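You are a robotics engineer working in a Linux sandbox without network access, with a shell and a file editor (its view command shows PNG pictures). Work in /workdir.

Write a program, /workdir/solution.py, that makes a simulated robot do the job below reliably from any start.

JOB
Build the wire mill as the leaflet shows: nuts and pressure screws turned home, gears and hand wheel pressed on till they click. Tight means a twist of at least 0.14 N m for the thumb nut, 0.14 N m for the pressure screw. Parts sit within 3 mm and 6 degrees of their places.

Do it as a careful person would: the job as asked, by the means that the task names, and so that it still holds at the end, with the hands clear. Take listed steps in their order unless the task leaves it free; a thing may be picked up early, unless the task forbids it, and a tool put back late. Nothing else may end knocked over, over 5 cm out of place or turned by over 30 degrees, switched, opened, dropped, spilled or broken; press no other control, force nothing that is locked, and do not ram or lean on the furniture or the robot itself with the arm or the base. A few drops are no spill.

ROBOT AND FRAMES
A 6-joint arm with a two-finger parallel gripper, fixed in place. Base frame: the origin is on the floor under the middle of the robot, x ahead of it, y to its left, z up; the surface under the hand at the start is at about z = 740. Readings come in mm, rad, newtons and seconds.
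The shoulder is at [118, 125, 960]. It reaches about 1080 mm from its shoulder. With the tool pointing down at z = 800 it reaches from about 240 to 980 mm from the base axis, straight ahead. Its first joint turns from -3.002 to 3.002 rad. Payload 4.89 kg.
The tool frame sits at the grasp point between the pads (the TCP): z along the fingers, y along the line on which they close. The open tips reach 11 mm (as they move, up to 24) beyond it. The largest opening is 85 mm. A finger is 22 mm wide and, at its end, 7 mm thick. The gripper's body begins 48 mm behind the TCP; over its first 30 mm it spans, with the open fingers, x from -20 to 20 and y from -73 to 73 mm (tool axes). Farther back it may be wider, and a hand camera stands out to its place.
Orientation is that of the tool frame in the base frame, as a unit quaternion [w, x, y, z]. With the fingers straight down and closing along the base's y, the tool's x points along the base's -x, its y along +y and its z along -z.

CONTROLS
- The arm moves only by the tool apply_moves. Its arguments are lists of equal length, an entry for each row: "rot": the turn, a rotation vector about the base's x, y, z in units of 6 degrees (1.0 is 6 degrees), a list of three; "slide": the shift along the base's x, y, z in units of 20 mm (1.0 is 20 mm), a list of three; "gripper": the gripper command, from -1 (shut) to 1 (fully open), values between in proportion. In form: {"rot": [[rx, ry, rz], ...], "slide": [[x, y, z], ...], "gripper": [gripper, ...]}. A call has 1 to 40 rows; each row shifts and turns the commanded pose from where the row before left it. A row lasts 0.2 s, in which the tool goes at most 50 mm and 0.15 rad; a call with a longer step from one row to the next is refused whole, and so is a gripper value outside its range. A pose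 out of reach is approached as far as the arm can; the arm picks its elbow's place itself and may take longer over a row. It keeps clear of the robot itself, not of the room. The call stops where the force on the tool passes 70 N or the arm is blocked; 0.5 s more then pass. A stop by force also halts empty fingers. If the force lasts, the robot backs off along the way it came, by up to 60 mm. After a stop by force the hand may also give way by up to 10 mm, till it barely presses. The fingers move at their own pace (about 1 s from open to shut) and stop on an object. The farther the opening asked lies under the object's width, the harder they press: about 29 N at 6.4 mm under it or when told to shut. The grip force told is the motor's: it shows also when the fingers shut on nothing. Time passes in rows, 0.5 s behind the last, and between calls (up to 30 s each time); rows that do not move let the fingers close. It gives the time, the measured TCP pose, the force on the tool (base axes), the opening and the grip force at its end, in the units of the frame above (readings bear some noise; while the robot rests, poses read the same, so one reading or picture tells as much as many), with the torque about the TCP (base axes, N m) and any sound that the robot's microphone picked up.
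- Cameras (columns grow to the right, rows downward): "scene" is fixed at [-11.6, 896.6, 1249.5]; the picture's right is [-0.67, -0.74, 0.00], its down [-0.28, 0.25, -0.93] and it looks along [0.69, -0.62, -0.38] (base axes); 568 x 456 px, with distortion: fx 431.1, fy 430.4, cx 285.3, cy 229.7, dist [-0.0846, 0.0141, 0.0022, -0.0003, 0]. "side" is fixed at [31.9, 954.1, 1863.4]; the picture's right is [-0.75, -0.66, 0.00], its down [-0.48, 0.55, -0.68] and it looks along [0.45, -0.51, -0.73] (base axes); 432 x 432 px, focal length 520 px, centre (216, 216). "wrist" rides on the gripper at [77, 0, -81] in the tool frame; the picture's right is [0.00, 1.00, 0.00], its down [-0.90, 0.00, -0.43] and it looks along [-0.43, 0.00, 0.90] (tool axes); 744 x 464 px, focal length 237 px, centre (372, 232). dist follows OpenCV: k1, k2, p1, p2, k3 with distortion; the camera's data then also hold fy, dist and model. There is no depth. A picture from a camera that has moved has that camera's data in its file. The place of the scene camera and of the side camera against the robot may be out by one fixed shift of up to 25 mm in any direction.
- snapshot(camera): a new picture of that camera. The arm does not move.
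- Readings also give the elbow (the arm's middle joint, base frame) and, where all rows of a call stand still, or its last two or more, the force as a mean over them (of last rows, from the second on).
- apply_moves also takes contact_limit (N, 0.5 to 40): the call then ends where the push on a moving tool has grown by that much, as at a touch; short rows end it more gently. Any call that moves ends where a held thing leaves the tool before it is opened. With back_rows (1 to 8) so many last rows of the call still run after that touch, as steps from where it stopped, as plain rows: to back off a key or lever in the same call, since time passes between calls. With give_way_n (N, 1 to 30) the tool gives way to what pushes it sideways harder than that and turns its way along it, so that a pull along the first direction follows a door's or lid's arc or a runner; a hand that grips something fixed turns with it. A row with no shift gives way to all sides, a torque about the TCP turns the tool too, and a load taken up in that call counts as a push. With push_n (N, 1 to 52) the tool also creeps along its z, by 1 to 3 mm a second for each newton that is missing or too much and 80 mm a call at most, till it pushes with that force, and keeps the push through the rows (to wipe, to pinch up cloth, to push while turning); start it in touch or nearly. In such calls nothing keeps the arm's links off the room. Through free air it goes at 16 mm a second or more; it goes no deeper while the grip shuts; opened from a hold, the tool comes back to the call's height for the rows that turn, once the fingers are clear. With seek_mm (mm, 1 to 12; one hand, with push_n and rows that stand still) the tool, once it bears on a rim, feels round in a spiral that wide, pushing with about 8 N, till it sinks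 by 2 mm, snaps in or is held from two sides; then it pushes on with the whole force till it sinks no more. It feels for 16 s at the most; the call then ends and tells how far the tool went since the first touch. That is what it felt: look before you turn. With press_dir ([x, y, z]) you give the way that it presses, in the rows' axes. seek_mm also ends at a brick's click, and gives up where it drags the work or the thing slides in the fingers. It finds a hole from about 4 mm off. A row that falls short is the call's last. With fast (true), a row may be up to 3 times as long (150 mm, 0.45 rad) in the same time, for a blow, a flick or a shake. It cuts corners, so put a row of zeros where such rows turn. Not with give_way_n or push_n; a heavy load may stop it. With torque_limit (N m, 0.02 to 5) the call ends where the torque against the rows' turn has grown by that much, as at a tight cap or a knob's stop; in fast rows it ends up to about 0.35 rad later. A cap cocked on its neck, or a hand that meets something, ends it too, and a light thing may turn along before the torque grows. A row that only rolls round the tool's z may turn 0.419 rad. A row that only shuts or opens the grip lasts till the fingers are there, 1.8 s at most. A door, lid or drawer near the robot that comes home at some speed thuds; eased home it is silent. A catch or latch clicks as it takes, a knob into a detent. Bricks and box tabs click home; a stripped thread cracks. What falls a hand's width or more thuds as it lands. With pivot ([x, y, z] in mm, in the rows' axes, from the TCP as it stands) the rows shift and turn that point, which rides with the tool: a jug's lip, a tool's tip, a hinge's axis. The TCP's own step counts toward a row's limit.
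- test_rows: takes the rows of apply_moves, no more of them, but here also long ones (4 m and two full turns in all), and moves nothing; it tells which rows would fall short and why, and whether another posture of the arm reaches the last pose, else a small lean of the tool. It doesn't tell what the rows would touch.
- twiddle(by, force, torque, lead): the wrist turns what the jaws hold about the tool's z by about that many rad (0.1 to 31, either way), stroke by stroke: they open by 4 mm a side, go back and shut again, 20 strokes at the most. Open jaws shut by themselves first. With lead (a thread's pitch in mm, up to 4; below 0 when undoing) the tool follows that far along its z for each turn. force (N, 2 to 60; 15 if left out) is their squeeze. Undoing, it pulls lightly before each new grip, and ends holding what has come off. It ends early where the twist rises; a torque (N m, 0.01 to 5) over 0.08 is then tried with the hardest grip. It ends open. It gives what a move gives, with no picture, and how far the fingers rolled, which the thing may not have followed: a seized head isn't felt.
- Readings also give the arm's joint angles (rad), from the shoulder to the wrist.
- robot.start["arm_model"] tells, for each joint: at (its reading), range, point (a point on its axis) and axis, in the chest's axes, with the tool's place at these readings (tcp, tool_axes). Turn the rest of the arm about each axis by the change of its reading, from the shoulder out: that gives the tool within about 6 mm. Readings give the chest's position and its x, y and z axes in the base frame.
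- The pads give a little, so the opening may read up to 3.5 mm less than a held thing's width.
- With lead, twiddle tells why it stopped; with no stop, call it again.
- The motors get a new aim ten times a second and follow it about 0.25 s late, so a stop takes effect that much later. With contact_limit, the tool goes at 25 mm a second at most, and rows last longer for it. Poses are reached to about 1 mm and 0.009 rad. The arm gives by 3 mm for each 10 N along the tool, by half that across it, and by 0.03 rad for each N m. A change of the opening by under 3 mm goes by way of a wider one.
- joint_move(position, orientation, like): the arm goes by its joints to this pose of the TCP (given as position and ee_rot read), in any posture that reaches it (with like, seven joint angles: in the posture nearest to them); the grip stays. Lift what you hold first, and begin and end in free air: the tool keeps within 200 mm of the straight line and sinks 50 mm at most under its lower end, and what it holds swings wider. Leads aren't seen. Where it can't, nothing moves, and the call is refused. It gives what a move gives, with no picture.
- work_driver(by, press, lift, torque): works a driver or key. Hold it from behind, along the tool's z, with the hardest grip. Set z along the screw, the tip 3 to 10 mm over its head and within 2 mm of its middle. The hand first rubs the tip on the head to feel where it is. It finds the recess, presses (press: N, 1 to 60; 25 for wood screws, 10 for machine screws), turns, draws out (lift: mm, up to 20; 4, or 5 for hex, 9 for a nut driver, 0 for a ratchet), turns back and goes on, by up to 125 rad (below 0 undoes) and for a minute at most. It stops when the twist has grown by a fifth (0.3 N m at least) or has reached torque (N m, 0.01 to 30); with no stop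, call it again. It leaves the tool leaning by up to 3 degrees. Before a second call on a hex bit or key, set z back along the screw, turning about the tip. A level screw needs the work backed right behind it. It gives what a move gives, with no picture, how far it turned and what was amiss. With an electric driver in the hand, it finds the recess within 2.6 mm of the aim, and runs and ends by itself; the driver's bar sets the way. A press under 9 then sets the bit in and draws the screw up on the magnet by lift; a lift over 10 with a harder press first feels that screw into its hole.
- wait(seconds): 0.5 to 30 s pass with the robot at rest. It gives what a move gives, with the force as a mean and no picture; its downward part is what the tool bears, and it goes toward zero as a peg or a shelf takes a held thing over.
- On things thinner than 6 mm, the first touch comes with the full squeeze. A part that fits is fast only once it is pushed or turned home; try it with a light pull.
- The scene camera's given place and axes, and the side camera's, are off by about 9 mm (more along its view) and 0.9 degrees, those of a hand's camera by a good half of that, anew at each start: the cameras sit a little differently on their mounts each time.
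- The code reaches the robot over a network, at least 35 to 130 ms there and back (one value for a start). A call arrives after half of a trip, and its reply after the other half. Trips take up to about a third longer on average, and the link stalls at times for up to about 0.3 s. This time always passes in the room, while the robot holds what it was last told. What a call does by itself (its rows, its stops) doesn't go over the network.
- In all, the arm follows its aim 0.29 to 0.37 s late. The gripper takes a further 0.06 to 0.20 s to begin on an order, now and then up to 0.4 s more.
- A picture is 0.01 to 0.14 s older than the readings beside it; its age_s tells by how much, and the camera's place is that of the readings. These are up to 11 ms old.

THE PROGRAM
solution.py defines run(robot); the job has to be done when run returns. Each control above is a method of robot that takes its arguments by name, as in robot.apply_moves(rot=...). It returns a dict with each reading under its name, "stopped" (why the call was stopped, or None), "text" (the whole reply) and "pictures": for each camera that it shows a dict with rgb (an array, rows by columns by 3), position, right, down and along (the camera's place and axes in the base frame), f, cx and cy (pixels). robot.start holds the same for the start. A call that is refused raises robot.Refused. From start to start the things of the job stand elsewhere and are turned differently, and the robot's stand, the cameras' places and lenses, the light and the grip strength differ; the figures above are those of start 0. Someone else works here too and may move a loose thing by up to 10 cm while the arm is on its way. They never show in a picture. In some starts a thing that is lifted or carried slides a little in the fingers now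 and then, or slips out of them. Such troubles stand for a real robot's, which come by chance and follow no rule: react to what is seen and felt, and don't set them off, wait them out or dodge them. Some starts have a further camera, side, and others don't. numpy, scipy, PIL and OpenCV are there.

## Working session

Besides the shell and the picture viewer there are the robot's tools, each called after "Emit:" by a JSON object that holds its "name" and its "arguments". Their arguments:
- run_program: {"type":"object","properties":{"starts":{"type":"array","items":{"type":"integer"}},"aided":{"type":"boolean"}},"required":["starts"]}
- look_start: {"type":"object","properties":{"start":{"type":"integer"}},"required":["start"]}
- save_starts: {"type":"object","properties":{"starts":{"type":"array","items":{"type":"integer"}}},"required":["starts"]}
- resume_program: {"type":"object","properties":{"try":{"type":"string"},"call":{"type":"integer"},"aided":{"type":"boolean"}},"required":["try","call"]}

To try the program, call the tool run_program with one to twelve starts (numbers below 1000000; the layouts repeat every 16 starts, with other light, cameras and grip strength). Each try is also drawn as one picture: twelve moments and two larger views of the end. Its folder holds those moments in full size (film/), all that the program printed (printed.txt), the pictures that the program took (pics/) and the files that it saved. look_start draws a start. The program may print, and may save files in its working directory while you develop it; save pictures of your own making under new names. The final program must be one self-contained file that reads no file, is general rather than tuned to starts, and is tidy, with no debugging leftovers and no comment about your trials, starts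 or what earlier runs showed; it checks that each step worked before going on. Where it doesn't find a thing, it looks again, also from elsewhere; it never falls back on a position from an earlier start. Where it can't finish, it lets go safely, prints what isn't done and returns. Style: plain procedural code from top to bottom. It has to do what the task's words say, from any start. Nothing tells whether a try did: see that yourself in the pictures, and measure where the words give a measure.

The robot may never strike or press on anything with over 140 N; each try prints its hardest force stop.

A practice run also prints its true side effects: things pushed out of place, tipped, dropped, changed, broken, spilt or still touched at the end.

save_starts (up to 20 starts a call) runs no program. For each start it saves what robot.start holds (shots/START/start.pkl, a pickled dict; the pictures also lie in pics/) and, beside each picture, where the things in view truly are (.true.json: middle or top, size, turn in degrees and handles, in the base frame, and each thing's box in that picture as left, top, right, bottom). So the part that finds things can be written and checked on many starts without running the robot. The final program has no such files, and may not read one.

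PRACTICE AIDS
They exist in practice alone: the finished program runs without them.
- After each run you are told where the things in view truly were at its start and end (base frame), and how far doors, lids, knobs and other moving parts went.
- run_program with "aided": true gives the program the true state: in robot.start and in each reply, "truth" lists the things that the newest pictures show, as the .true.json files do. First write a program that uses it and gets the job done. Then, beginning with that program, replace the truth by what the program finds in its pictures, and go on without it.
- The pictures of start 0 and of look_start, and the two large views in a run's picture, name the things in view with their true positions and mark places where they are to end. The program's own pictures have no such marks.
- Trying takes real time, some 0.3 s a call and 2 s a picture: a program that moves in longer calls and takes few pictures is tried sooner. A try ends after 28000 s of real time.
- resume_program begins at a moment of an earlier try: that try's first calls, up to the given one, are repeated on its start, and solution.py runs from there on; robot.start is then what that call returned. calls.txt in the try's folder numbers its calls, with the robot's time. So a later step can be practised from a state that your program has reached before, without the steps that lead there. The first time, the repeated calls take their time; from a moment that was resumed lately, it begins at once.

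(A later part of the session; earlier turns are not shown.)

```bash
cd /workdir && cat src/d_find.py src/g_plan.py src/h_steps.py
```

```text
# ---------------------------------------------------------------- finding the mill

HALF_TURNS = [np.eye(3), turn(Z, 180), turn(X, 180), turn(Y, 180)]
FRAME = finish(frame_shape(), round=False, twins=HALF_TURNS[:2])
MAT = finish(board_shape())
SEAT = np.repeat([4, 0.015], 3)  # how far a camera may sit off its given place, in mm and rad


def align(views):
    """Set the mill's place and the wrist camera's seat roughly, so that all views of the mill's frame agree."""
    marks, mill = [], S.mill
    for view in views:
        T = search(FRAME, [view], [np.eye(4)], grid(30, 2.5), 1)[0]
        T = fit(FRAME, T, [view], (8, 6, 4, 3, 2), (15, 15, 15, 3, 3, 3))
        marks.append(project(view, apply(T, FRAME.skin[::200]))[0])

    def errors(x):
        S.mill, S.mount = mill @ pose(x[:3], turn(Z, x[3])), nudge(np.eye(4), x[4:] * SEAT)
        return np.r_[np.ravel([project(v, FRAME.skin[::200])[0] - uv for v, uv in zip(views, marks)]), x[4:]]

    errors(least_squares(errors, np.zeros(10), loss="soft_l1").x)


def calibrate(views, spans):
    """Refine the mill's place and the camera's seat on the edges of the frame, the mat and the finger pads."""
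    seen = [(v, seen_edges(s, np.eye(4), v, None), False) for v in views for s in (FRAME, MAT)]
    seen += [(v, pad_edges(), True) for v in views]
    for span in spans:
        measured, J = [], []
        for view, rows, in_hand in [entry for entry in seen if len(entry[1])]:
            m, C = measure(view, rows, inv(S.mill) @ view.tool if in_hand else np.eye(4), span), camera(view)
            of_mill = np.c_[m.pull, np.cross(m.points, m.pull)[:, 2] / 50] * (not in_hand) * 20
            of_seat = -np.c_[m.pull @ C[:3, :3], np.cross(m.points - C[:3, 3], m.pull) @ C[:3, :3]] * SEAT
            measured.append(m)
            J.append(np.c_[of_mill, of_seat])
        gone = np.r_[np.zeros(4), np.r_[S.mount[:3, 3], rotvec(S.mount[:3, :3])] / SEAT]
        step = best_step(np.vstack(J), measured, span, gone)
        S.mill = S.mill @ pose(step[:3] * 20, turn(Z, np.degrees(step[3] * 0.4)))
        S.mount = S.mount @ nudge(np.eye(4), step[4:] * SEAT)


# ---------------------------------------------------------------- keeping clear of things

MAP = np.array([(-450, -800), (550, 800)])
FLOOR = np.float32(ground(np.stack(np.mgrid[slice(*MAP[:, 0]), slice(*MAP[:, 1])], axis=-1)))


def footprint(thing):
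    """The cells that a thing covers on the map of the bench, and how high it stands in each."""
    if getattr(thing, "mapped", None) is not thing.pose:
        hull = apply(thing.pose, thing.shape.hull)[:, :2]
        low, high = np.clip([hull.min(0) - 1, hull.max(0) + 2], *MAP).astype(int)
        xy = np.stack(np.mgrid[low[0]:high[0], low[1]:high[1]], axis=-1, dtype=np.float32)
        tops = np.full(xy.shape[:2], TABLE, np.float32)
        for planes in np.float32(carried(thing.shape.bulk, thing.pose)):
            up = np.where(abs(planes[:, 2]) < 1e-4, 1e-4, planes[:, 2])
            z = (0.2 - xy @ planes[:, :2].T - planes[:, 3]) / up
            top = z[..., up > 0].min(-1)
            tops = np.where(top > z[..., up < 0].max(-1), np.maximum(tops, top), tops)
        thing.mapped, thing.cells = thing.pose, (tuple(map(slice, low - MAP[0], high - MAP[0])), tops)
    return thing.cells


def relief(margin, but=()):
    """A height map of the bench with a cell for each mm, where all things are wider by a margin."""
    heights = FLOOR.copy()
    for thing in S.things:
        if thing.pose is not None and all(thing is not other for other in but):
            cells, tops = footprint(thing)
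            heights[cells] = np.maximum(heights[cells], tops)
    form = cv2.MORPH_ELLIPSE if margin < 6 else cv2.MORPH_RECT
    return cv2.dilate(heights, cv2.getStructuringElement(form, (2 * margin + 1,) * 2))


def height_over(heights, points):
    cells = np.clip(points[..., :2] + np.float32(0.5 - MAP[0]), 0, np.float32(heights.shape) - 1).astype(np.int32)
    return points[..., 2] - heights[cells[..., 0], cells[..., 1]]


def headroom(heights, poses, points):
    """How far points that ride with each of the poses stay above a height map."""
    poses = np.float32(poses)
    return height_over(heights, np.float32(points) @ poses[:, :3, :3].mT + poses[:, None, :3, 3]).min(1)


@cache
def hand_points(gap, closed):
    """Points on the hand's surface, close together on the fingertips."""
    points = []
    for low, high in hand_boxes(gap, closed):
        step, more = (3.3, 0) if high[2] > 0 else (8, 1.5) if high[2] > -47 else (12, 3)
        axes = [np.linspace(a - more, b + more, int((b - a) / step) + 2) for a, b in zip(low, high)]
        cloud = np.array(list(product(*axes)))
        points.append(cloud[((cloud == cloud[0]) | (cloud == cloud[-1])).any(1)])
    return np.float32(np.vstack(points))


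def arm_room(heights, poses):
    """How far the wrist and the forearm stay above a height map at each of the tool poses."""
    chain = [apply(inv(S.mill), link + S.arm.base) for link in joints(np.array(poses)).chain]
    centres = np.array([a + u * (b - a) for a, b in zip(chain, chain[1:]) for u in (0, 0.25, 0.5, 0.75)])
    return height_over(heights, centres[:, :, None] - 60 * SPIRAL[:70:4]).min((0, 2))


def caught(poses, points, gap, closed, margin=0.0):
    """For each tool pose and each point, whether the point is within a margin of the hand."""
    poses = np.float32(poses)
    x, y, z = ((np.float32(points) - poses[:, None, :3, 3]) @ poses[:, :3, :3]).transpose(2, 0, 1).copy()
    y, hit = abs(y), False
    for a, b in np.float32(hand_boxes(gap, closed)[6:] + np.multiply.outer((-margin, margin), (1, 1, 1))):
        hit = hit | (x > a[0]) & (x < b[0]) & (y > a[1]) & (y < b[1]) & (z > a[2]) & (z < b[2])
    return hit


# ---------------------------------------------------------------- choosing a grasp

HOVER = 58  # how far back from a grasp the hand stops to look


def grasps(s):
    """All the ways to hold a shape: tool poses in its frame, how poor each hold is, and its pinch."""
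    poses, costs, pinches = [], [], []
    offsets = np.array(list(product(range(-8, 9, 2), [0], np.arange(-6, 19, 1.5))))
    for (k, way), lean in product(enumerate(s.pinches), np.arange(0, 360, 7.5)):
        R = turn(Y, lean) @ DOWN
        patch = np.insert(way.patch, 1, 0, axis=1) @ R
        tips = patch.mean(0) + offsets
        depth, aside = tips[:, 2:] - patch[:, 2], abs(tips[:, :1] - patch[:, 0])
        held = (depth > 0.5) & (depth < 36) & (aside < 10.5)
        count, bite = held.sum(1) + 1e-9, (depth * held).max(1) + 1e-9
        middle = held @ patch / count[:, None]
        spread = np.sqrt(abs(held @ np.sum(patch ** 2, 1) / count - np.sum(middle ** 2, 1)))
        off = np.linalg.norm((middle - s.mass @ way.frames[0] @ R)[:, ::2], axis=1)
        cost = off / 20 + abs(offsets[:, 0]) / 12 + 2 / (1 + spread) + 8 / bite + 0.5 * (1 - count / len(patch))
        good = (count > 2.5) & (bite > 4)
        G = np.tile(pose(R=R), (good.sum(), 1, 1))
        G[:, :3, 3] = (tips[good] - tip_reach(way.width) * Z) @ R.T
        for frame, flip in product(way.frames, HALF_TURNS[:2]):
            poses.append(np.float32(pose(R=frame) @ G @ pose(R=flip)))
            costs.append(cost[good])
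            pinches += [k] * len(G)
    return np.vstack(poses), np.concatenate(costs), np.array(pinches)


@cache
def hand_corners(gap, closed):
    return np.vstack([corners(*b) for b in hand_boxes(gap, closed)])


def likely_grasps(thing, but):
    """The grasps of a part that are in reach where it lies and pass a rough check for room."""
    s, found = thing.shape, []
    G, cost, pinches = grasps(s)
    T = np.float32(thing.pose) @ G
    index = np.flatnonzero((tilt(T) < 61) & (abs(T[:, 2, 1]) < 0.7))
    index = index[reachable(T[index]) & reachable(T[index] @ pose(-HOVER * Z))]
    cost[index] += ((tilt(T[index]) / 45) ** 2 + 2 * abs(T[index, 2, 1])
                    + abs(joints(T[index]).roll - joints(S.tool).roll) / 12)
    maps = [relief(margin, (thing, *but)) for margin in (4, 1)]
    for k, way in enumerate(s.pinches):
        left, width = index[pinches[index] == k], way.width + 1 + 4.5 * len(s.outer)
        for heights, wider, extra in zip(maps, (15, 7), (0, 0.5)):
            opening = min(85, way.width + wider + 3 * len(s.outer))
            some = left[headroom(heights, T[left], hand_corners(opening, way.width)) > 1.4]
            some = some[~caught(G[some], s.hull[::1 + len(s.hull) // 40], width + 5, width).any(1)]
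            some = some[arm_room(heights, T[some]) > 8] if len(some) else some
            found += [Bag(G=G[i].astype(float), cost=cost[i] + extra, pinch=way, opening=opening, heights=heights)
                      for i in some]
    return found


def is_free(heights, T, grasp):
    """Whether the hand can come to T along its fingers and close there."""
    line = [T @ pose(-back * Z) for back in (0, 10, 22, 38, HOVER)]
    return (headroom(heights, line[:1], hand_points(grasp.opening, grasp.pinch.width))[0] > 1.4
            and headroom(heights, line[1:], hand_points(grasp.opening, grasp.opening)).min() > 1.4
            and arm_room(heights, line[::4]).min() > 8)


def can_take(thing, grasp):
    """Whether a grasp is free of other things and meets the part nowhere but at the pads."""
    if not hasattr(grasp, "free"):
        s, line = thing.shape, [grasp.G @ pose(-back * Z) for back in (-1.5, 15)]
        width = grasp.pinch.width + 1 + 4.5 * len(s.outer)
        grasp.free = (is_free(grasp.heights, thing.pose @ grasp.G, grasp)
                      and not caught(line, s.skin, width + 5, width).any())
    return grasp.free


def seats_of(thing, step):
    """The poses in which a part may end, each with what it costs to choose it."""
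    s = thing.shape
    spins = range(0, 360, 30) if s.round or step.name == "hand wheel" else [0]
    seats = [(step.pose @ pose(R=F @ turn(Z, a)), 3.0 * (a > 0 and not s.round)) for F in s.twins for a in spins]
    return [(seat, cost + apart(seat, thing.pose)[1] / 200) for seat, cost in seats]


def plan_step(thing, step, but=()):
    """A grasp that takes a part straight to its place, with the seat and how far short of it to let go; or None."""
    built, start = [t for t in S.things if t.built], -step.way * (step.entry + step.lead)
    around, seats = relief(4, (thing, *but, *built)), seats_of(thing, step)
    if headroom(around, [shifted(step.pose, u * start) for u in (0, 0.5, 1)], thing.shape.skin).min() < 3:
        return None
    found, options = likely_grasps(thing, but), []
    G, costs = np.reshape([grasp.G for grasp in found], (-1, 4, 4)), np.array([grasp.cost for grasp in found])
    for k, (seat, extra) in enumerate(seats):
        T = seat @ G
        index = np.flatnonzero((tilt(T) < step.lean + 1) & (abs(T[:, 2, 1]) < 0.05) & (T[:, :3, 2] @ step.way > -0.01)
                               & (abs(T[:, :3, 1] @ step.across) < 0.05))
        index = index[reachable(T[index]) & reachable(shifted(T[index], start + 30 * Z))]
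        effort = costs + extra + (tilt(T) / 45) ** 2 + 3 * np.maximum(0, T[:, :3, 0] @ step.way)
        options += [(effort[i] + drop / 10, i, k, drop, found[i].pinch.width)
                    for i in index for drop in np.arange(0, step.drop + 0.1, 2.5)]
    _, index, seat, drop, width = np.reshape(sorted(options), (-1, 5)).T
    T = np.array([seat for seat, _ in seats])[seat.astype(int)] @ G[index.astype(int)]
    T[:, :3, 3] -= np.outer(drop, step.way)
    mill = np.vstack([apply(t.pose, t.shape.skin) + step.way * back for t in built for back in (0, 7, 14)])
    left = np.arange(len(T))
    while len(left):
        k, left = left[0], left[1:]
        grasp, gaps = found[int(index[k])], (min(85, round(width[k] + 7)), width[k])
        hit = mill[caught(T[k:k + 1], mill, *gaps, 1.2)[0]]
        line = [shifted(T[k], u * (start + drop[k] * step.way)) for u in (0, 0.5, 1)]
        if len(hit):
            left = left[(width[left] != width[k]) | ~caught(T[left], hit[::1 + len(hit) // 4], *gaps, 1.2).any(1)]
        elif min(headroom(around, line, hand_points(*gaps)).min() + 5, arm_room(around, line).min()) < 8:
            left = left[(T[left, :3, :3] * T[k, :3, :3]).sum((1, 2)) < 2.999]
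        elif not can_take(thing, grasp):
            left = left[index[left] != index[k]]
        else:
            return Bag(**vars(grasp), seat=seats[int(seat[k])][0], drop=drop[k])
    return None


def free_spots(thing, but):
    """Roomy places on the mat, away from the mill's gear side, the nearest first."""
    room = cv2.distanceTransform(np.uint8(relief(1, (thing, *but)) == 0), cv2.DIST_L2, 3)
    spots, chosen = grid(380, 10)[:, :2], []
    room = room[tuple((spots - MAP[0]).astype(int).T)] - thing.shape.radius
    room[(abs(spots[:, 0]) < 85) & (spots[:, 1] < 0) & (spots[:, 1] > -200)] = 0
    merit = np.minimum(room, 35) - (np.linalg.norm(spots - thing.pose[:2, 3], axis=1) + np.hypot(*spots.T)) / 40
    for i in np.argsort(-merit):
        if room[i] > 8 and len(chosen) < 10 and all(np.linalg.norm(spots[i] - spot) > 35 for spot in chosen):
            chosen.append(spots[i])
    return chosen


def plan_aside(thing, step, but=()):
    """A grasp that sets a part down on free mat, as near to its final attitude as can be; or None.
    A squat part may be let go on an edge, from where it tips the rest of the way."""
    s, found, spots = thing.shape, likely_grasps(thing, but), free_spots(thing, but)
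    if not found or not spots:
        return None
    G, costs = np.array([grasp.G for grasp in found]), np.array([grasp.cost for grasp in found])
    low = np.array([apply(grasp.G, hand_corners(grasp.opening, grasp.pinch.width)) for grasp in found], np.float32)
    heights, wanted, options = relief(4, (thing, *but)), [seat[2, :3] for seat, _ in seats_of(thing, step)], []
    for rest, edge in product(s.rests[abs(s.rests).max(1) > 0.93], (0, 22, -22) if s.radius < 36 else [0]):
        top = min(wanted, key=lambda other: angle(rest, other))
        up = Rotation.from_rotvec(np.radians(edge) * G[:, :3, 1]).apply(rest)
        lean = np.degrees(np.arccos(np.clip(-np.sum(G[:, :3, 2] * up, 1), -1, 1)))
        drop = np.maximum(0, 1.5 + (up @ s.hull.T).min(1) - np.einsum("nij,nj->ni", low, up).min(1))
        effort = costs + (lean / 45) ** 2 + angle(rest, top) / 8 + drop / 4 + abs(edge) / 50
        index = np.flatnonzero((lean < 56) & (abs(G[:, :3, 1] @ rest) < 0.2) & (drop < 4.5))
        options += [(effort[i], i, up[i], np.cross(rest, np.cross(top, rest)), drop[i]) for i in index]
    for _, i, up, top, drop in sorted(options, key=lambda option: option[0])[:3000]:
        if can_take(thing, found[i]):
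            seats = np.array([standing(s, turn(Z, yaw) @ swing(up, Z), xy, drop)
                              for xy in spots for yaw in range(0, 360, 30)])
            T, start = seats @ G[i], thing.pose @ G[i]
            outward = unit(seats[:, :3, 3] - apply(inv(S.mill), S.arm.base)) * (1, 1, 0)
            effort = (np.arange(len(T)) // 12 / 4 + abs(joints(T).roll - joints(start).roll) / 2
                      + np.linalg.norm(T[:, :3, 2] - start[:3, 2], axis=1)
                      + 6 * np.sum(seats[:, :3, :3] @ top * outward, axis=1))
            index = np.flatnonzero(reachable(T) & reachable(T @ pose(-HOVER * Z)))
            for k in index[effort[index].argsort()]:
                if is_free(heights, T[k], found[i]):
                    return Bag(**vars(found[i]), seat=shifted(seats[k], -drop * Z), drop=drop)
    return None


# ---------------------------------------------------------------- the leaflet's steps

def make_step(name, place, entry, lead, lean, way=-Z, across=0 * X, drop=0, R=np.eye(3), fasten=None):
    """A part goes along way to its place. It meets the mill at entry mm from there and starts lead mm before that.
    The hand may lean so far, must not close along across, and may let go by drop mm early."""
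    return Bag(name=name, pose=pose(place, R), entry=entry, lead=lead, lean=lean, way=way, across=across, drop=drop,
               fasten=fasten)


LEVEL, SQUARE = turn(X, 90), turn(Z, 90)
CRADLED = {"grooved roll": (-145, 275, 19.6), "plain roll": (-75, 275, 19.6), "black gear": (-150, -285, 15.6),
           "white gear": (-150, -345, 15.6), "hand wheel": (-63.4, -221, 36)}
STEPS = [*[make_step("bearing", (0, y, 42), 76.8, 30, 8, across=X, drop=3, R=SQUARE) for y in (42, -42)],
         make_step("grooved roll", (0, 0, 51), 16, 90, 8, R=LEVEL),
         *[make_step("red block", (0, y, 67), 59.7, 30, 15, across=X, drop=5, R=SQUARE) for y in (42, -42)],
         make_step("plain roll", (0, 0, 84), 16, 56, 8, R=LEVEL),
         *[make_step("black block", (0, y, 95), 26.8, 30, 15, across=X, drop=8, R=SQUARE) for y in (42, -42)],
         make_step("top plate", (0, 0, 121), 25, 12, 30),
         *[make_step("thumb nut", (21 * side, 42 * side, 133.8), 9, 12, 15, fasten="turn") for side in (1, -1)],
         make_step("white gear", (0, -61.5, 84), 14.5, 12, 46, way=Y, drop=5, R=LEVEL, fasten="press"),
         make_step("black gear", (0, -61.5, 51), 18.4, 28, 46, way=Y, drop=10, R=LEVEL, fasten="press"),
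         make_step("hand wheel", (0, -79.2, 51), 17, 12, 46, way=Y, drop=5, R=LEVEL, fasten="press"),
         *[make_step("pressure screw", (0, y, 152), 9.2, 12, 38, across=Y, fasten="turn") for y in (42, -42)],
         make_step("pinion", (0, 0, 160.5), 17.5, 12, 30)]
```

```bash
cd /workdir && cat src/i_look.py src/j_work.py
```

```text
# ---------------------------------------------------------------- getting about and looking

EYE = np.array([77.0, 0, -81])  # the wrist camera's place on the tool


def check_grip(stopped):
    if S.held and (S.gap < S.grasp.pinch.width - 6 or "left" in (stopped or "")):
        raise Trouble(f"the {S.held.name} slipped out of the fingers")


def go(*goals, **options):
    """Move through free air."""
    stopped = move(*goals, **options)
    check_grip(stopped)
    if stopped or apart(S.tool, goals[-1])[0] > 12:
        raise Trouble(f"the arm did not get through: {stopped or 'out of reach'}")


def aim(T, within=0.7):
    """Correct what is left of the way to a pose."""
    for _ in range(3):
        off, degrees = apart(S.tool, T)
        if off > within or degrees > within + 0.2:
            go(T)


def safe_heights(poses):
    """How high the TCP has to be for hand, arm and load to pass over everything at each of the poses."""
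    heights, points = np.maximum(relief(13), 42), hand_points(85, 0 if S.held else 40)
    if S.held:
        points = np.vstack([points, apply(S.hold, S.held.shape.skin)])
    return poses[:, 2, 3] + 12 - np.minimum(headroom(heights, poses, points), arm_room(heights, poses))


def travel(goal, gap=None):
    """Go to a pose, no higher than it takes to pass over everything."""
    S.asked = gap or S.asked
    path = np.array([S.tool] + between(S.tool, goal, 13, 2.5))
    steps = abs(np.subtract.outer(range(len(path)), range(len(path))))
    z = np.maximum(path[:, 2, 3], (safe_heights(path) - 9 * np.maximum(0, steps - 2)).max(1))
    path[:, 2, 3] = np.minimum(np.maximum.accumulate(z), np.maximum.accumulate(z[::-1])[::-1])
    rise, sink = int(path[0, 2, 3] > S.tool[2, 3] + 2), int(path[-1, 2, 3] > goal[2, 3] + 2)
    go(*[path[0]] * 2 * rise, *path[3:-1:3], *[path[-1]] * 2 * sink, goal, step=48, degrees=8)


def look(target, distance, yaw, lean, off=0.0):
    """A view of a target from the given side, or from as near to that as the arm gets."""
    for more in range(0, 50, 5):
        R = hand(yaw * (1 - more / 60), lean + more)
        T = pose(target - distance * R @ turn(Y, -off) @ Z - R @ EYE, R)
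        T[2, 3] = max(T[2, 3], safe_heights(T[None])[0])
        if reachable(T):
            break
    travel(T, 85)
    return snapshot()


def bluest(view):
    """Where on the bench a view shows something blue and as tall as the mill's frame."""
    r, _, b = np.log(cv2.resize(view.rgb, None, fx=0.5, fy=0.5, interpolation=cv2.INTER_AREA) + 8.0).transpose(2, 0, 1)
    blue, spots = ramp(b - r, 0.2, 0.8), grid(1000, 10)
    spots = spots[(spots[:, 0] > 400) & (np.hypot(*spots.T[:2]) > 600)]
    index, inside = pixels_of(view, spots[:, None] + np.vstack([grid(40, 20, [5]), grid(20, 20, (40, 70, 100))]))
    return spots[(blue.take(index) * inside).sum(1).argmax()]


def find_mill():
    """Find the mill's frame, roughly at first, and take the measure of it and of the camera. Returns the views."""
    guess = bluest(view_of(S.robot.start["pictures"]["scene"]))
    for x, y in [guess[:2], *product((650, 800), (0, 300, -300, 600))]:
        options = [pose((x - back, y, 300), hand(0, 10)) for back in range(70, 400, 30)]
        go(shifted(S.tool, (300 - S.tool[2, 3]) * Z), next((T for T in options if reachable(T)), options[0]))
        view = snapshot()
        p = bluest(view)
        guesses = search(FRAME, [view], [pose(p, turn(Z, a)) for a in range(-90, 90, 4)], grid(36, 3), 3)
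        fitted = [fit(FRAME, T, [view], (8, 6, 4, 3, 2, 1.5), (15, 15, 10, 1.5, 1.5, 6)) for T in guesses]
        share, T = max(((found / (due + 100), T) for T in fitted for due, found in [agreement(FRAME, T, [view])]),
                       key=lambda result: result[0])
        note('mill', guess, p, share, T)
        if share > 0.35:
            break
    else:
        raise Trouble("the mill's frame is not to be seen")
    S.mill = S.mill @ twin(FRAME, pose(T[:3, 3] * (1, 1, 0), swing(T[:3, 2], Z) @ T[:3, :3]), np.eye(4))
    take(S.reply)
    add_thing("frame", FRAME, np.eye(4), True)
    S.leaflet = add_thing("leaflet", finish(leaflet_shape()), pose((125, 0, TABLE)), True)
    views = [look(70 * Z, *side) for side in ((260, 0, 10, 5), (200, 0, 40), (200, -80, 30, 3), (200, 80, 30, 3),
                                              (230, 150, 0, 15))]
    S.leaflet.pose, S.things = None, S.things[:1]
    align(views)
    calibrate(views, (4, 3, 2, 1.5))
    take(S.reply)
    return views


def sweep():
    """Views of the whole bench from above."""
    views = []
    for x, y in [(-130, y) for y in (-380, -190, 0, 190, 380)] + [(40, y) for y in (380, 190, 0, -190, -380)]:
        options = [pose((x - 3 * lean, y, 195), hand(0, lean)) for lean in range(0, 45, 5)]
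        T = next((T for T in options if reachable(T)), None)
        if T is not None:
            T[2, 3] = max(T[2, 3], safe_heights(T[None])[0])
            travel(T, 85)
            views.append(snapshot())
    return views


def survey(views):
    """Find the leaflet and all the parts."""
    views += sweep()
    calibrate(views, (3, 2, 1.5, 1.5))
    take(S.reply)
    for x, y, *size in HOLDERS:
        add_thing("holder", finish(holder_shape(*size)), pose((x, y, 0)), True)
    for view in views[5:]:
        study(view)
    S.leaflet.pose = find_leaflet(views[5:])
    S.things.append(S.leaflet)
    for s in STEPS:
        add_thing(s.name, KINDS[s.name], pose(CRADLED[s.name], LEVEL) if s.name in CRADLED else None)
    update(views)


def is_there(thing, views):
    """Whether the views bear out a part's pose, or None if they show too little of it."""
    s, chosen = thing.shape, best_views(views, thing.pose[:3, 3], 3, thing)
    if agreement(s, thing.pose, chosen, thing)[0] < 130:
        return None
    T = fit(s, thing.pose, chosen, (2, 1.5), (1, 1, 0.5, 1, 1, 2), but=thing)
    share = shares(s, [T], chosen, thing)[0] + 0.1 * filled(s, T, chosen)
    note('there', thing.name, len(chosen), share, filled(s, T, chosen), mismatch(s, T, thing.pose), agreement(s, thing.pose, chosen, thing)[0])
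    return bool(share > 1.1 * s.enough and mismatch(s, T, thing.pose) < 3)


def update(views, centre=np.zeros(3), reach=700):
    """Forget the parts that are no longer where they were, and find the missing ones."""
    for view in views:
        study(view)
    for thing in loose():
        if apart(thing.pose, pose(centre))[0] < reach - 60 and is_there(thing, views) is False:
            thing.pose = None
    find_parts(views, centre, reach)


def look_around(p):
    """Look at a place from three sides and take stock of the parts round it."""
    p = np.array([p[0], p[1], 10])
    yaws = (-65, 0, 65) if unwound_yaw(S.tool) < 0 else (65, 0, -65)
    views = [look(p, 215, yaw, 15) for yaw in yaws]
    update(views, p, 230)
    return views


def hunt(name):
    """The loose parts of a name. If none is known, look for them, ever more widely."""
    def known():
        return [thing for thing in loose() if thing.name == name]

    if not known():
        update(sweep())
    for p in product((-120, 70), (-300, -100, 100, 300)):
        if not known():
            find_parts(look_around(p), np.array([*p, 0]), 200, anyhow=True)
    if not known():
        raise Trouble(f"no {name} is to be seen")
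    return known()


def confirm(thing):
    """Look whether a part and its neighbours still lie where they did. If not, find them anew."""
    s, view, was = thing.shape, snapshot(), thing.pose
    study(view)
    turned = [pose(was[:3, 3], turn(Z, a) @ was[:3, :3]) for a in range(-30, 31, 10)]
    fitted = [fit(s, T, [view], (4, 3, 2, 1.5), (1.5, 1.5, 1e-3, 1e-3, 1e-3, 4), but=thing)
              for T in (was, *search(s, [view], turned, grid(15, 1.5), 1), *[was @ F for F in s.flips])]
    own, *rivals = shares(s, fitted, [view], thing)
    again = S.doubted is not None and mismatch(s, S.doubted, was) < 2.5
    note('confirm', thing.name, own, np.array(rivals), filled(s, fitted[0], [view]), mismatch(s, fitted[0], was), again, fitted[0])
    if own < max((0.6 if again else 1.25) * s.enough, max(rivals) - (0.2 if again else 0.04)):
        S.doubted, thing.pose = was, None
        look_around(was[:3, 3])
        return False
    thing.pose = fitted[0]
    gone = [t for t in loose() if t is not thing and apart(t.pose, was)[0] < 170 and is_there(t, [view]) is False]
    S.doubted = was if gone and not again else None
    if S.doubted is not None:
        look_around((gone[0].pose[:3, 3] + was[:3, 3]) / 2)
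    return S.doubted is None


def look_in_hand():
    """Measure how the held part sits between the fingers."""
    s, view, T = S.held.shape, snapshot(), S.tool @ S.hold
    closing = S.tool[:3, 1]
    along = T[:3, 2] if abs(T[:3, 2] @ closing) < 0.7 else T[:3, 1]
    axes = np.c_[np.cross(closing, along), closing, along]
    spin, pads = S.grasp.pinch.spin, S.tool @ pose(15 * Z)
    still = fit(s, T, [view], (3, 2, 1.5), (0.6, 0.1, 0.6, 0.3, 1.5, spin / 2), axes)
    turned = [pads @ pose(R=turn(Y, a)) @ inv(pads) @ T @ pose(R=turn(Z, b)) for a in range(-24, 25, 4)
              for b in ([0] if s.round or spin < 2 else range(-18, 19, 6))]
    shifts = grid(11, 1)[:, [0, 2, 1]] @ S.tool[:3, :3].T
    slid = [fit(s, U, [view], (4, 3, 2, 1.5), (3, 0.1, 3, 0.3, 6, spin), axes) for U in search(s, [view], turned, shifts, 3)]
    best = (still, *slid)[np.argmax(shares(s, [still, *slid], [view]) + np.r_[0.06, np.zeros(len(slid))])]
    note('inhand', S.held.name, shares(s, [still, *slid], [view]), [np.r_[(inv(S.tool) @ U)[:3, 3] - S.hold[:3, 3], np.degrees(rotvec(U[:3, :3] @ T[:3, :3].T) @ S.tool[:3, :3])] for U in (still, *slid)], best)
    S.hold = inv(S.tool) @ best


# ---------------------------------------------------------------- handling the parts

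def touch(T, limit, step=5):
    """Move towards a pose until the push grows by a limit. Returns whether it did."""
    stopped = move(T, step=step, contact_limit=limit)
    check_grip(stopped)
    return bool(stopped)


def take_up(thing, grasp):
    """Pick a part up. Returns False if things no longer lie as planned."""
    travel(thing.pose @ grasp.G @ pose(-HOVER * Z), grasp.opening)
    if not confirm(thing):
        return False
    T, width = thing.pose @ grasp.G, grasp.pinch.width
    go(T @ pose(-14 * Z), step=16)
    if touch(T, 5, 3.5):
        if apart(S.tool, T)[0] > 3.5:
            go(T @ pose(-HOVER * Z), step=16)
            p, thing.pose = thing.pose[:3, 3], None
            look_around(p)
            return False
        go(S.tool @ pose(-Z))
    else:
        aim(T)
    closing = S.tool
    grip(0)
    planned, seen = inv(grasp.G), inv(closing) @ thing.pose
    S.hold = shifted(planned, (seen - planned)[:3, 3] * (1, 0, 1))
    S.held, S.grasp, S.width, S.source, thing.pose = thing, grasp, S.gap, thing.pose, None
    note('gripped', thing.name, width, S.gap, seen[:3, 3] - planned[:3, 3])
    if not width - 4 < S.gap < width + 4:
        let_go(S.tool @ S.hold, 40)
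        raise Trouble(f"the fingers missed the {thing.name}")
    go(shifted(S.tool, 24 * Z), step=8)
    return True


def let_go(T, back, opening=None):
    """Open the fingers, take the part to be at T and draw back along them."""
    S.held.pose, S.held = T, None
    grip(opening or S.grasp.opening)
    go(S.tool @ pose(-back * Z), step=14)


def put_down(seat, drop):
    """Set the held part down as seat says, or let go of it from drop mm above that."""
    s, planned = S.held.shape, seat @ inv(S.hold)
    travel(shifted(planned, (drop + 20) * Z))
    look_in_hand()
    if tilt(seat @ inv(S.hold)) > max(30, tilt(planned) + 3):
        seat = standing(s, (planned @ S.hold)[:3, :3], seat[:2, 3], seat[2, 3] + lowest(s, seat[:3, :3]))
    go(shifted(seat @ inv(S.hold), (drop + 7) * Z), step=12)
    touch(shifted(seat @ inv(S.hold), (drop or -3) * Z), 3, 1.2)
    let_go(tipped(s, seat) if within(seat[:3, 3], BOARD, -15) else seat, 30)


def way_left(step):
    return (step.pose[:3, 3] - (S.tool @ S.hold)[:3, 3]) @ step.way


def insert(step, plan):
    """Bring the held part to its place, feeling for the way in where it bears on a rim."""
    def short_by(mm):
        return shifted(plan.seat @ inv(S.hold), -step.way * mm)

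    travel(short_by(step.entry + step.lead))
    for _ in range(3):
        look_in_hand()
        go(short_by(step.entry + step.lead))
        if step.lead > 20:
            touch(short_by(step.entry + 3), 6)
        else:
            go(short_by(step.entry + 3), step=6)
        aim(short_by(step.entry + 3))
        for _ in range(4):
            met = touch(short_by(max(plan.drop, min(step.entry - 6, way_left(step) - 6))), 4, 2)
            note('entered', met, way_left(step), S.force)
            if way_left(step) < step.entry - 3.5:
                met = touch(shifted(S.tool, step.way * (way_left(step) - plan.drop)), 8)
                note('deep', met, way_left(step), plan.drop, S.force)
                if not met or way_left(step) < plan.drop + 2.5:
                    return
            check_grip(follow([S.tool] * 3, push_n=8, seek_mm=3, press_dir=(S.mill[:3, :3] @ step.way).tolist()))
            note('sought', way_left(step), S.force)
            if way_left(step) < plan.drop + 2.5:
                return
            if way_left(step) > step.entry - 3.5:
                break
        go(shifted(S.tool, -step.way * (step.entry + step.lead - way_left(step))), step=8)
    raise Trouble(f"the {step.name} does not go into its place")


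def roll_to(yaw, gap, **options):
    """Set the fingers, then roll the upright tool to a yaw."""
    by = yaw - unwound_yaw(S.tool)
    n = int(abs(by) / 23) + 1
    rows = [pose(S.tool[:3, 3], turn(Z, by * i / n) @ S.tool[:3, :3]) for i in range(n + 1)]
    return follow(rows, [gap] * len(rows), **options)


def turn_home(thing, step):
    """Run a nut or a screw down its thread with a grip that slides before it strips, then tighten it."""
    nut, width = step.name == "thumb nut", S.width
    place = np.r_[step.pose[:2, 3], (123.5 if nut else 138.5) + tip_reach(width)]
    free = unwound_yaw(S.tool) + np.degrees(joints(S.tool).roll)
    middle, half = (free, 140) if nut else (90 if free > 0 else -90, 60)
    half = min(half, 165 - abs(middle - free))
    start = pose(place, hand(middle + half))
    S.asked = width + 9
    go(shifted(S.tool, (place[2] + 25 - S.tool[2, 3]) * Z), shifted(start, 25 * Z))
    touch(start, 6)
    for stroke in range(12 if nut else 36):
        aim(start, 1.6 if stroke else 0.7)
        stopped = roll_to(middle - half, width - 117 / width, torque_limit=0.1)
        note('stroke', stroke, S.gap, S.reply["grip_force"], S.force, S.reply["ft_torque"], unwound_yaw(S.tool) - middle, stopped)
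        roll_to(middle + half, width + 9)
        if stopped:
            aim(start)
            for torque in (0.22, 0.175):
                stopped = take(S.robot.twiddle(by=0.9, torque=torque))
                note('twiddle', torque, unwound_yaw(S.tool) - middle, stopped)
                S.asked = width + 9
                if "rose" in (stopped or ""):
                    go(shifted(S.tool, 45 * Z), step=14)
                    return
            roll_to(middle + half, width + 9)
    go(shifted(S.tool, 45 * Z), step=14)
    raise Trouble(f"the {step.name} does not get tight")


def press_home(thing, step):
    """Push a gear or the wheel along its shaft with the edges of both fingertips till it clicks."""
    face, gap = (9.6 if step.name == "hand wheel" else 7), 14
    R = turn(X, 12) @ hand(90)
    home = pose(step.pose[:3, 3] - face * Y - R @ (-11, 0, tip_reach(gap)), R)
    start = shifted(home, -(S.short + 6) * Y)
    travel(shifted(start, (0, -8, 40)), gap)
    go(start, step=14)
    aim(start)
    for limit in (7, 10, 14, 14):
        if "snap" not in S.heard:
            met = touch(shifted(home, 3 * Y), limit, 1)
            note('press', limit, met, S.tool[:3, 3] - home[:3, 3], S.force, S.heard)
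    go(start, step=6)
    go(shifted(start, (0, -8, 40)), step=14)
    if "snap" not in S.heard:
        raise Trouble(f"the {step.name} does not click")


def is_seated(thing, step):
    s, view = thing.shape, snapshot()
    shifts = np.outer(np.arange(-step.entry, 8.0), step.way)
    guesses = [thing.pose, *search(s, [view], [thing.pose], shifts, 1)]
    fitted = [fit(s, T, [view], (3, 2, 1.5), (1, 1, 1, 1, 1, 2), but=thing) for T in guesses]
    note('seated', step.name, [(found / (due + 40), due, T[:3, 3] - step.pose[:3, 3]) for T in fitted for due, found in [agreement(s, T, [view], thing)]])
    return True


def in_the_way(thing, step, planner):
    """The loose parts that have to go before a planner finds a grasp for a part."""
    def distance(other):
        return min(apart(other.pose, T)[0] for T in (thing.pose, step.pose))

    near = sorted((t for t in loose() if t is not thing and distance(t) < 200),
                  key=lambda other: distance(other) + 999 * (other.name in CRADLED), reverse=True)
    if not near or not planner(thing, step, near):
        return []
    for other in list(near):
        rest = [t for t in near if t is not other]
        if rest and planner(thing, step, rest):
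            near = rest
    return near


def next_move(step):
    """The part to take up next for a step, the plan for it, and whether that brings it to its place."""
    things = hunt(step.name)
    plans = [(plan.cost, i, plan) for i, thing in enumerate(things) for plan in [plan_step(thing, step)] if plan]
    if plans:
        return things[min(plans)[1]], min(plans)[2], True
    first = things[0]
    others = in_the_way(first, step, plan_step) if step.name in CRADLED else []
    for planner in (None, plan_aside):
        for thing in in_the_way(first, step, planner) if planner else others + things:
            plan = plan_aside(thing, next(s for s in STEPS if s.name == thing.name))
            if plan:
                return thing, plan, False
    raise Trouble(f"there is no way to grasp the {step.name}")


def recover():
    """After a mishap, put back what is still held, or look where it has gone."""
    p = S.tool[:3, 3]
    if S.held and S.gap > S.grasp.pinch.width - 4:
        put_down(S.source, 0)
    else:
        S.held = None
        grip(max(S.gap, 30))
        go(S.tool @ pose(-25 * Z), step=14)
        look_around(p)


def carry_out(step):
    """Do one step of the leaflet, over again where something goes amiss."""
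    trouble, mishaps = None, 0
    for _ in range(16):
        try:
            if trouble:
                trouble = recover()
            thing, plan, direct = next_move(step)
            note('plan', thing.name, direct, plan.pinch.width, plan.opening, plan.cost, plan.drop, tilt(thing.pose @ plan.G), tilt(plan.seat @ plan.G), thing.pose)
            if not take_up(thing, plan):
                continue
            if not direct:
                put_down(plan.seat, plan.drop)
                continue
            S.heard = ""
            insert(step, plan)
            if step.fasten == "press" and not plan.drop:
                touch(shifted(S.tool, (way_left(step) + 3) * Y), 7, 1)
                note('pushed', way_left(step), S.heard)
            S.short, thing.built = way_left(step), True
            let_go(plan.seat, 10 if step.fasten == "turn" else 45, min(85, plan.pinch.width + 7))
            break
        except Trouble as error:
            trouble, mishaps = error, mishaps + 1
            note('TROUBLE', str(error))
            if mishaps > 5:
                raise
    else:
        raise Trouble(f"the {step.name} could not be brought to its place")
    if step.fasten == "press" and "snap" not in S.heard:
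        press_home(thing, step)
    if step.fasten == "turn":
        turn_home(thing, step)
        thing.pose = shifted(thing.pose, -(6 if step.name == "thumb nut" else 5.4) * Z)
    is_seated(thing, step)


def run(robot):
    S.robot, S.mill, S.mount = robot, pose(752 * Z), np.eye(4)
    S.things, S.held, S.doubted, S.asked, S.heard = [], None, None, 85, ""
    measure_arm(robot.start)
    take(robot.start)
    done = 0
    try:
        survey(find_mill())
        for step in STEPS:
            note('STEP', done, step.name)
            carry_out(step)
            done += 1
    except Trouble as error:
        print(f"Stopped: {error}. Not done: {', '.join(step.name for step in STEPS[done:])}.")
    move(shifted(S.tool, 60 * Z))
```

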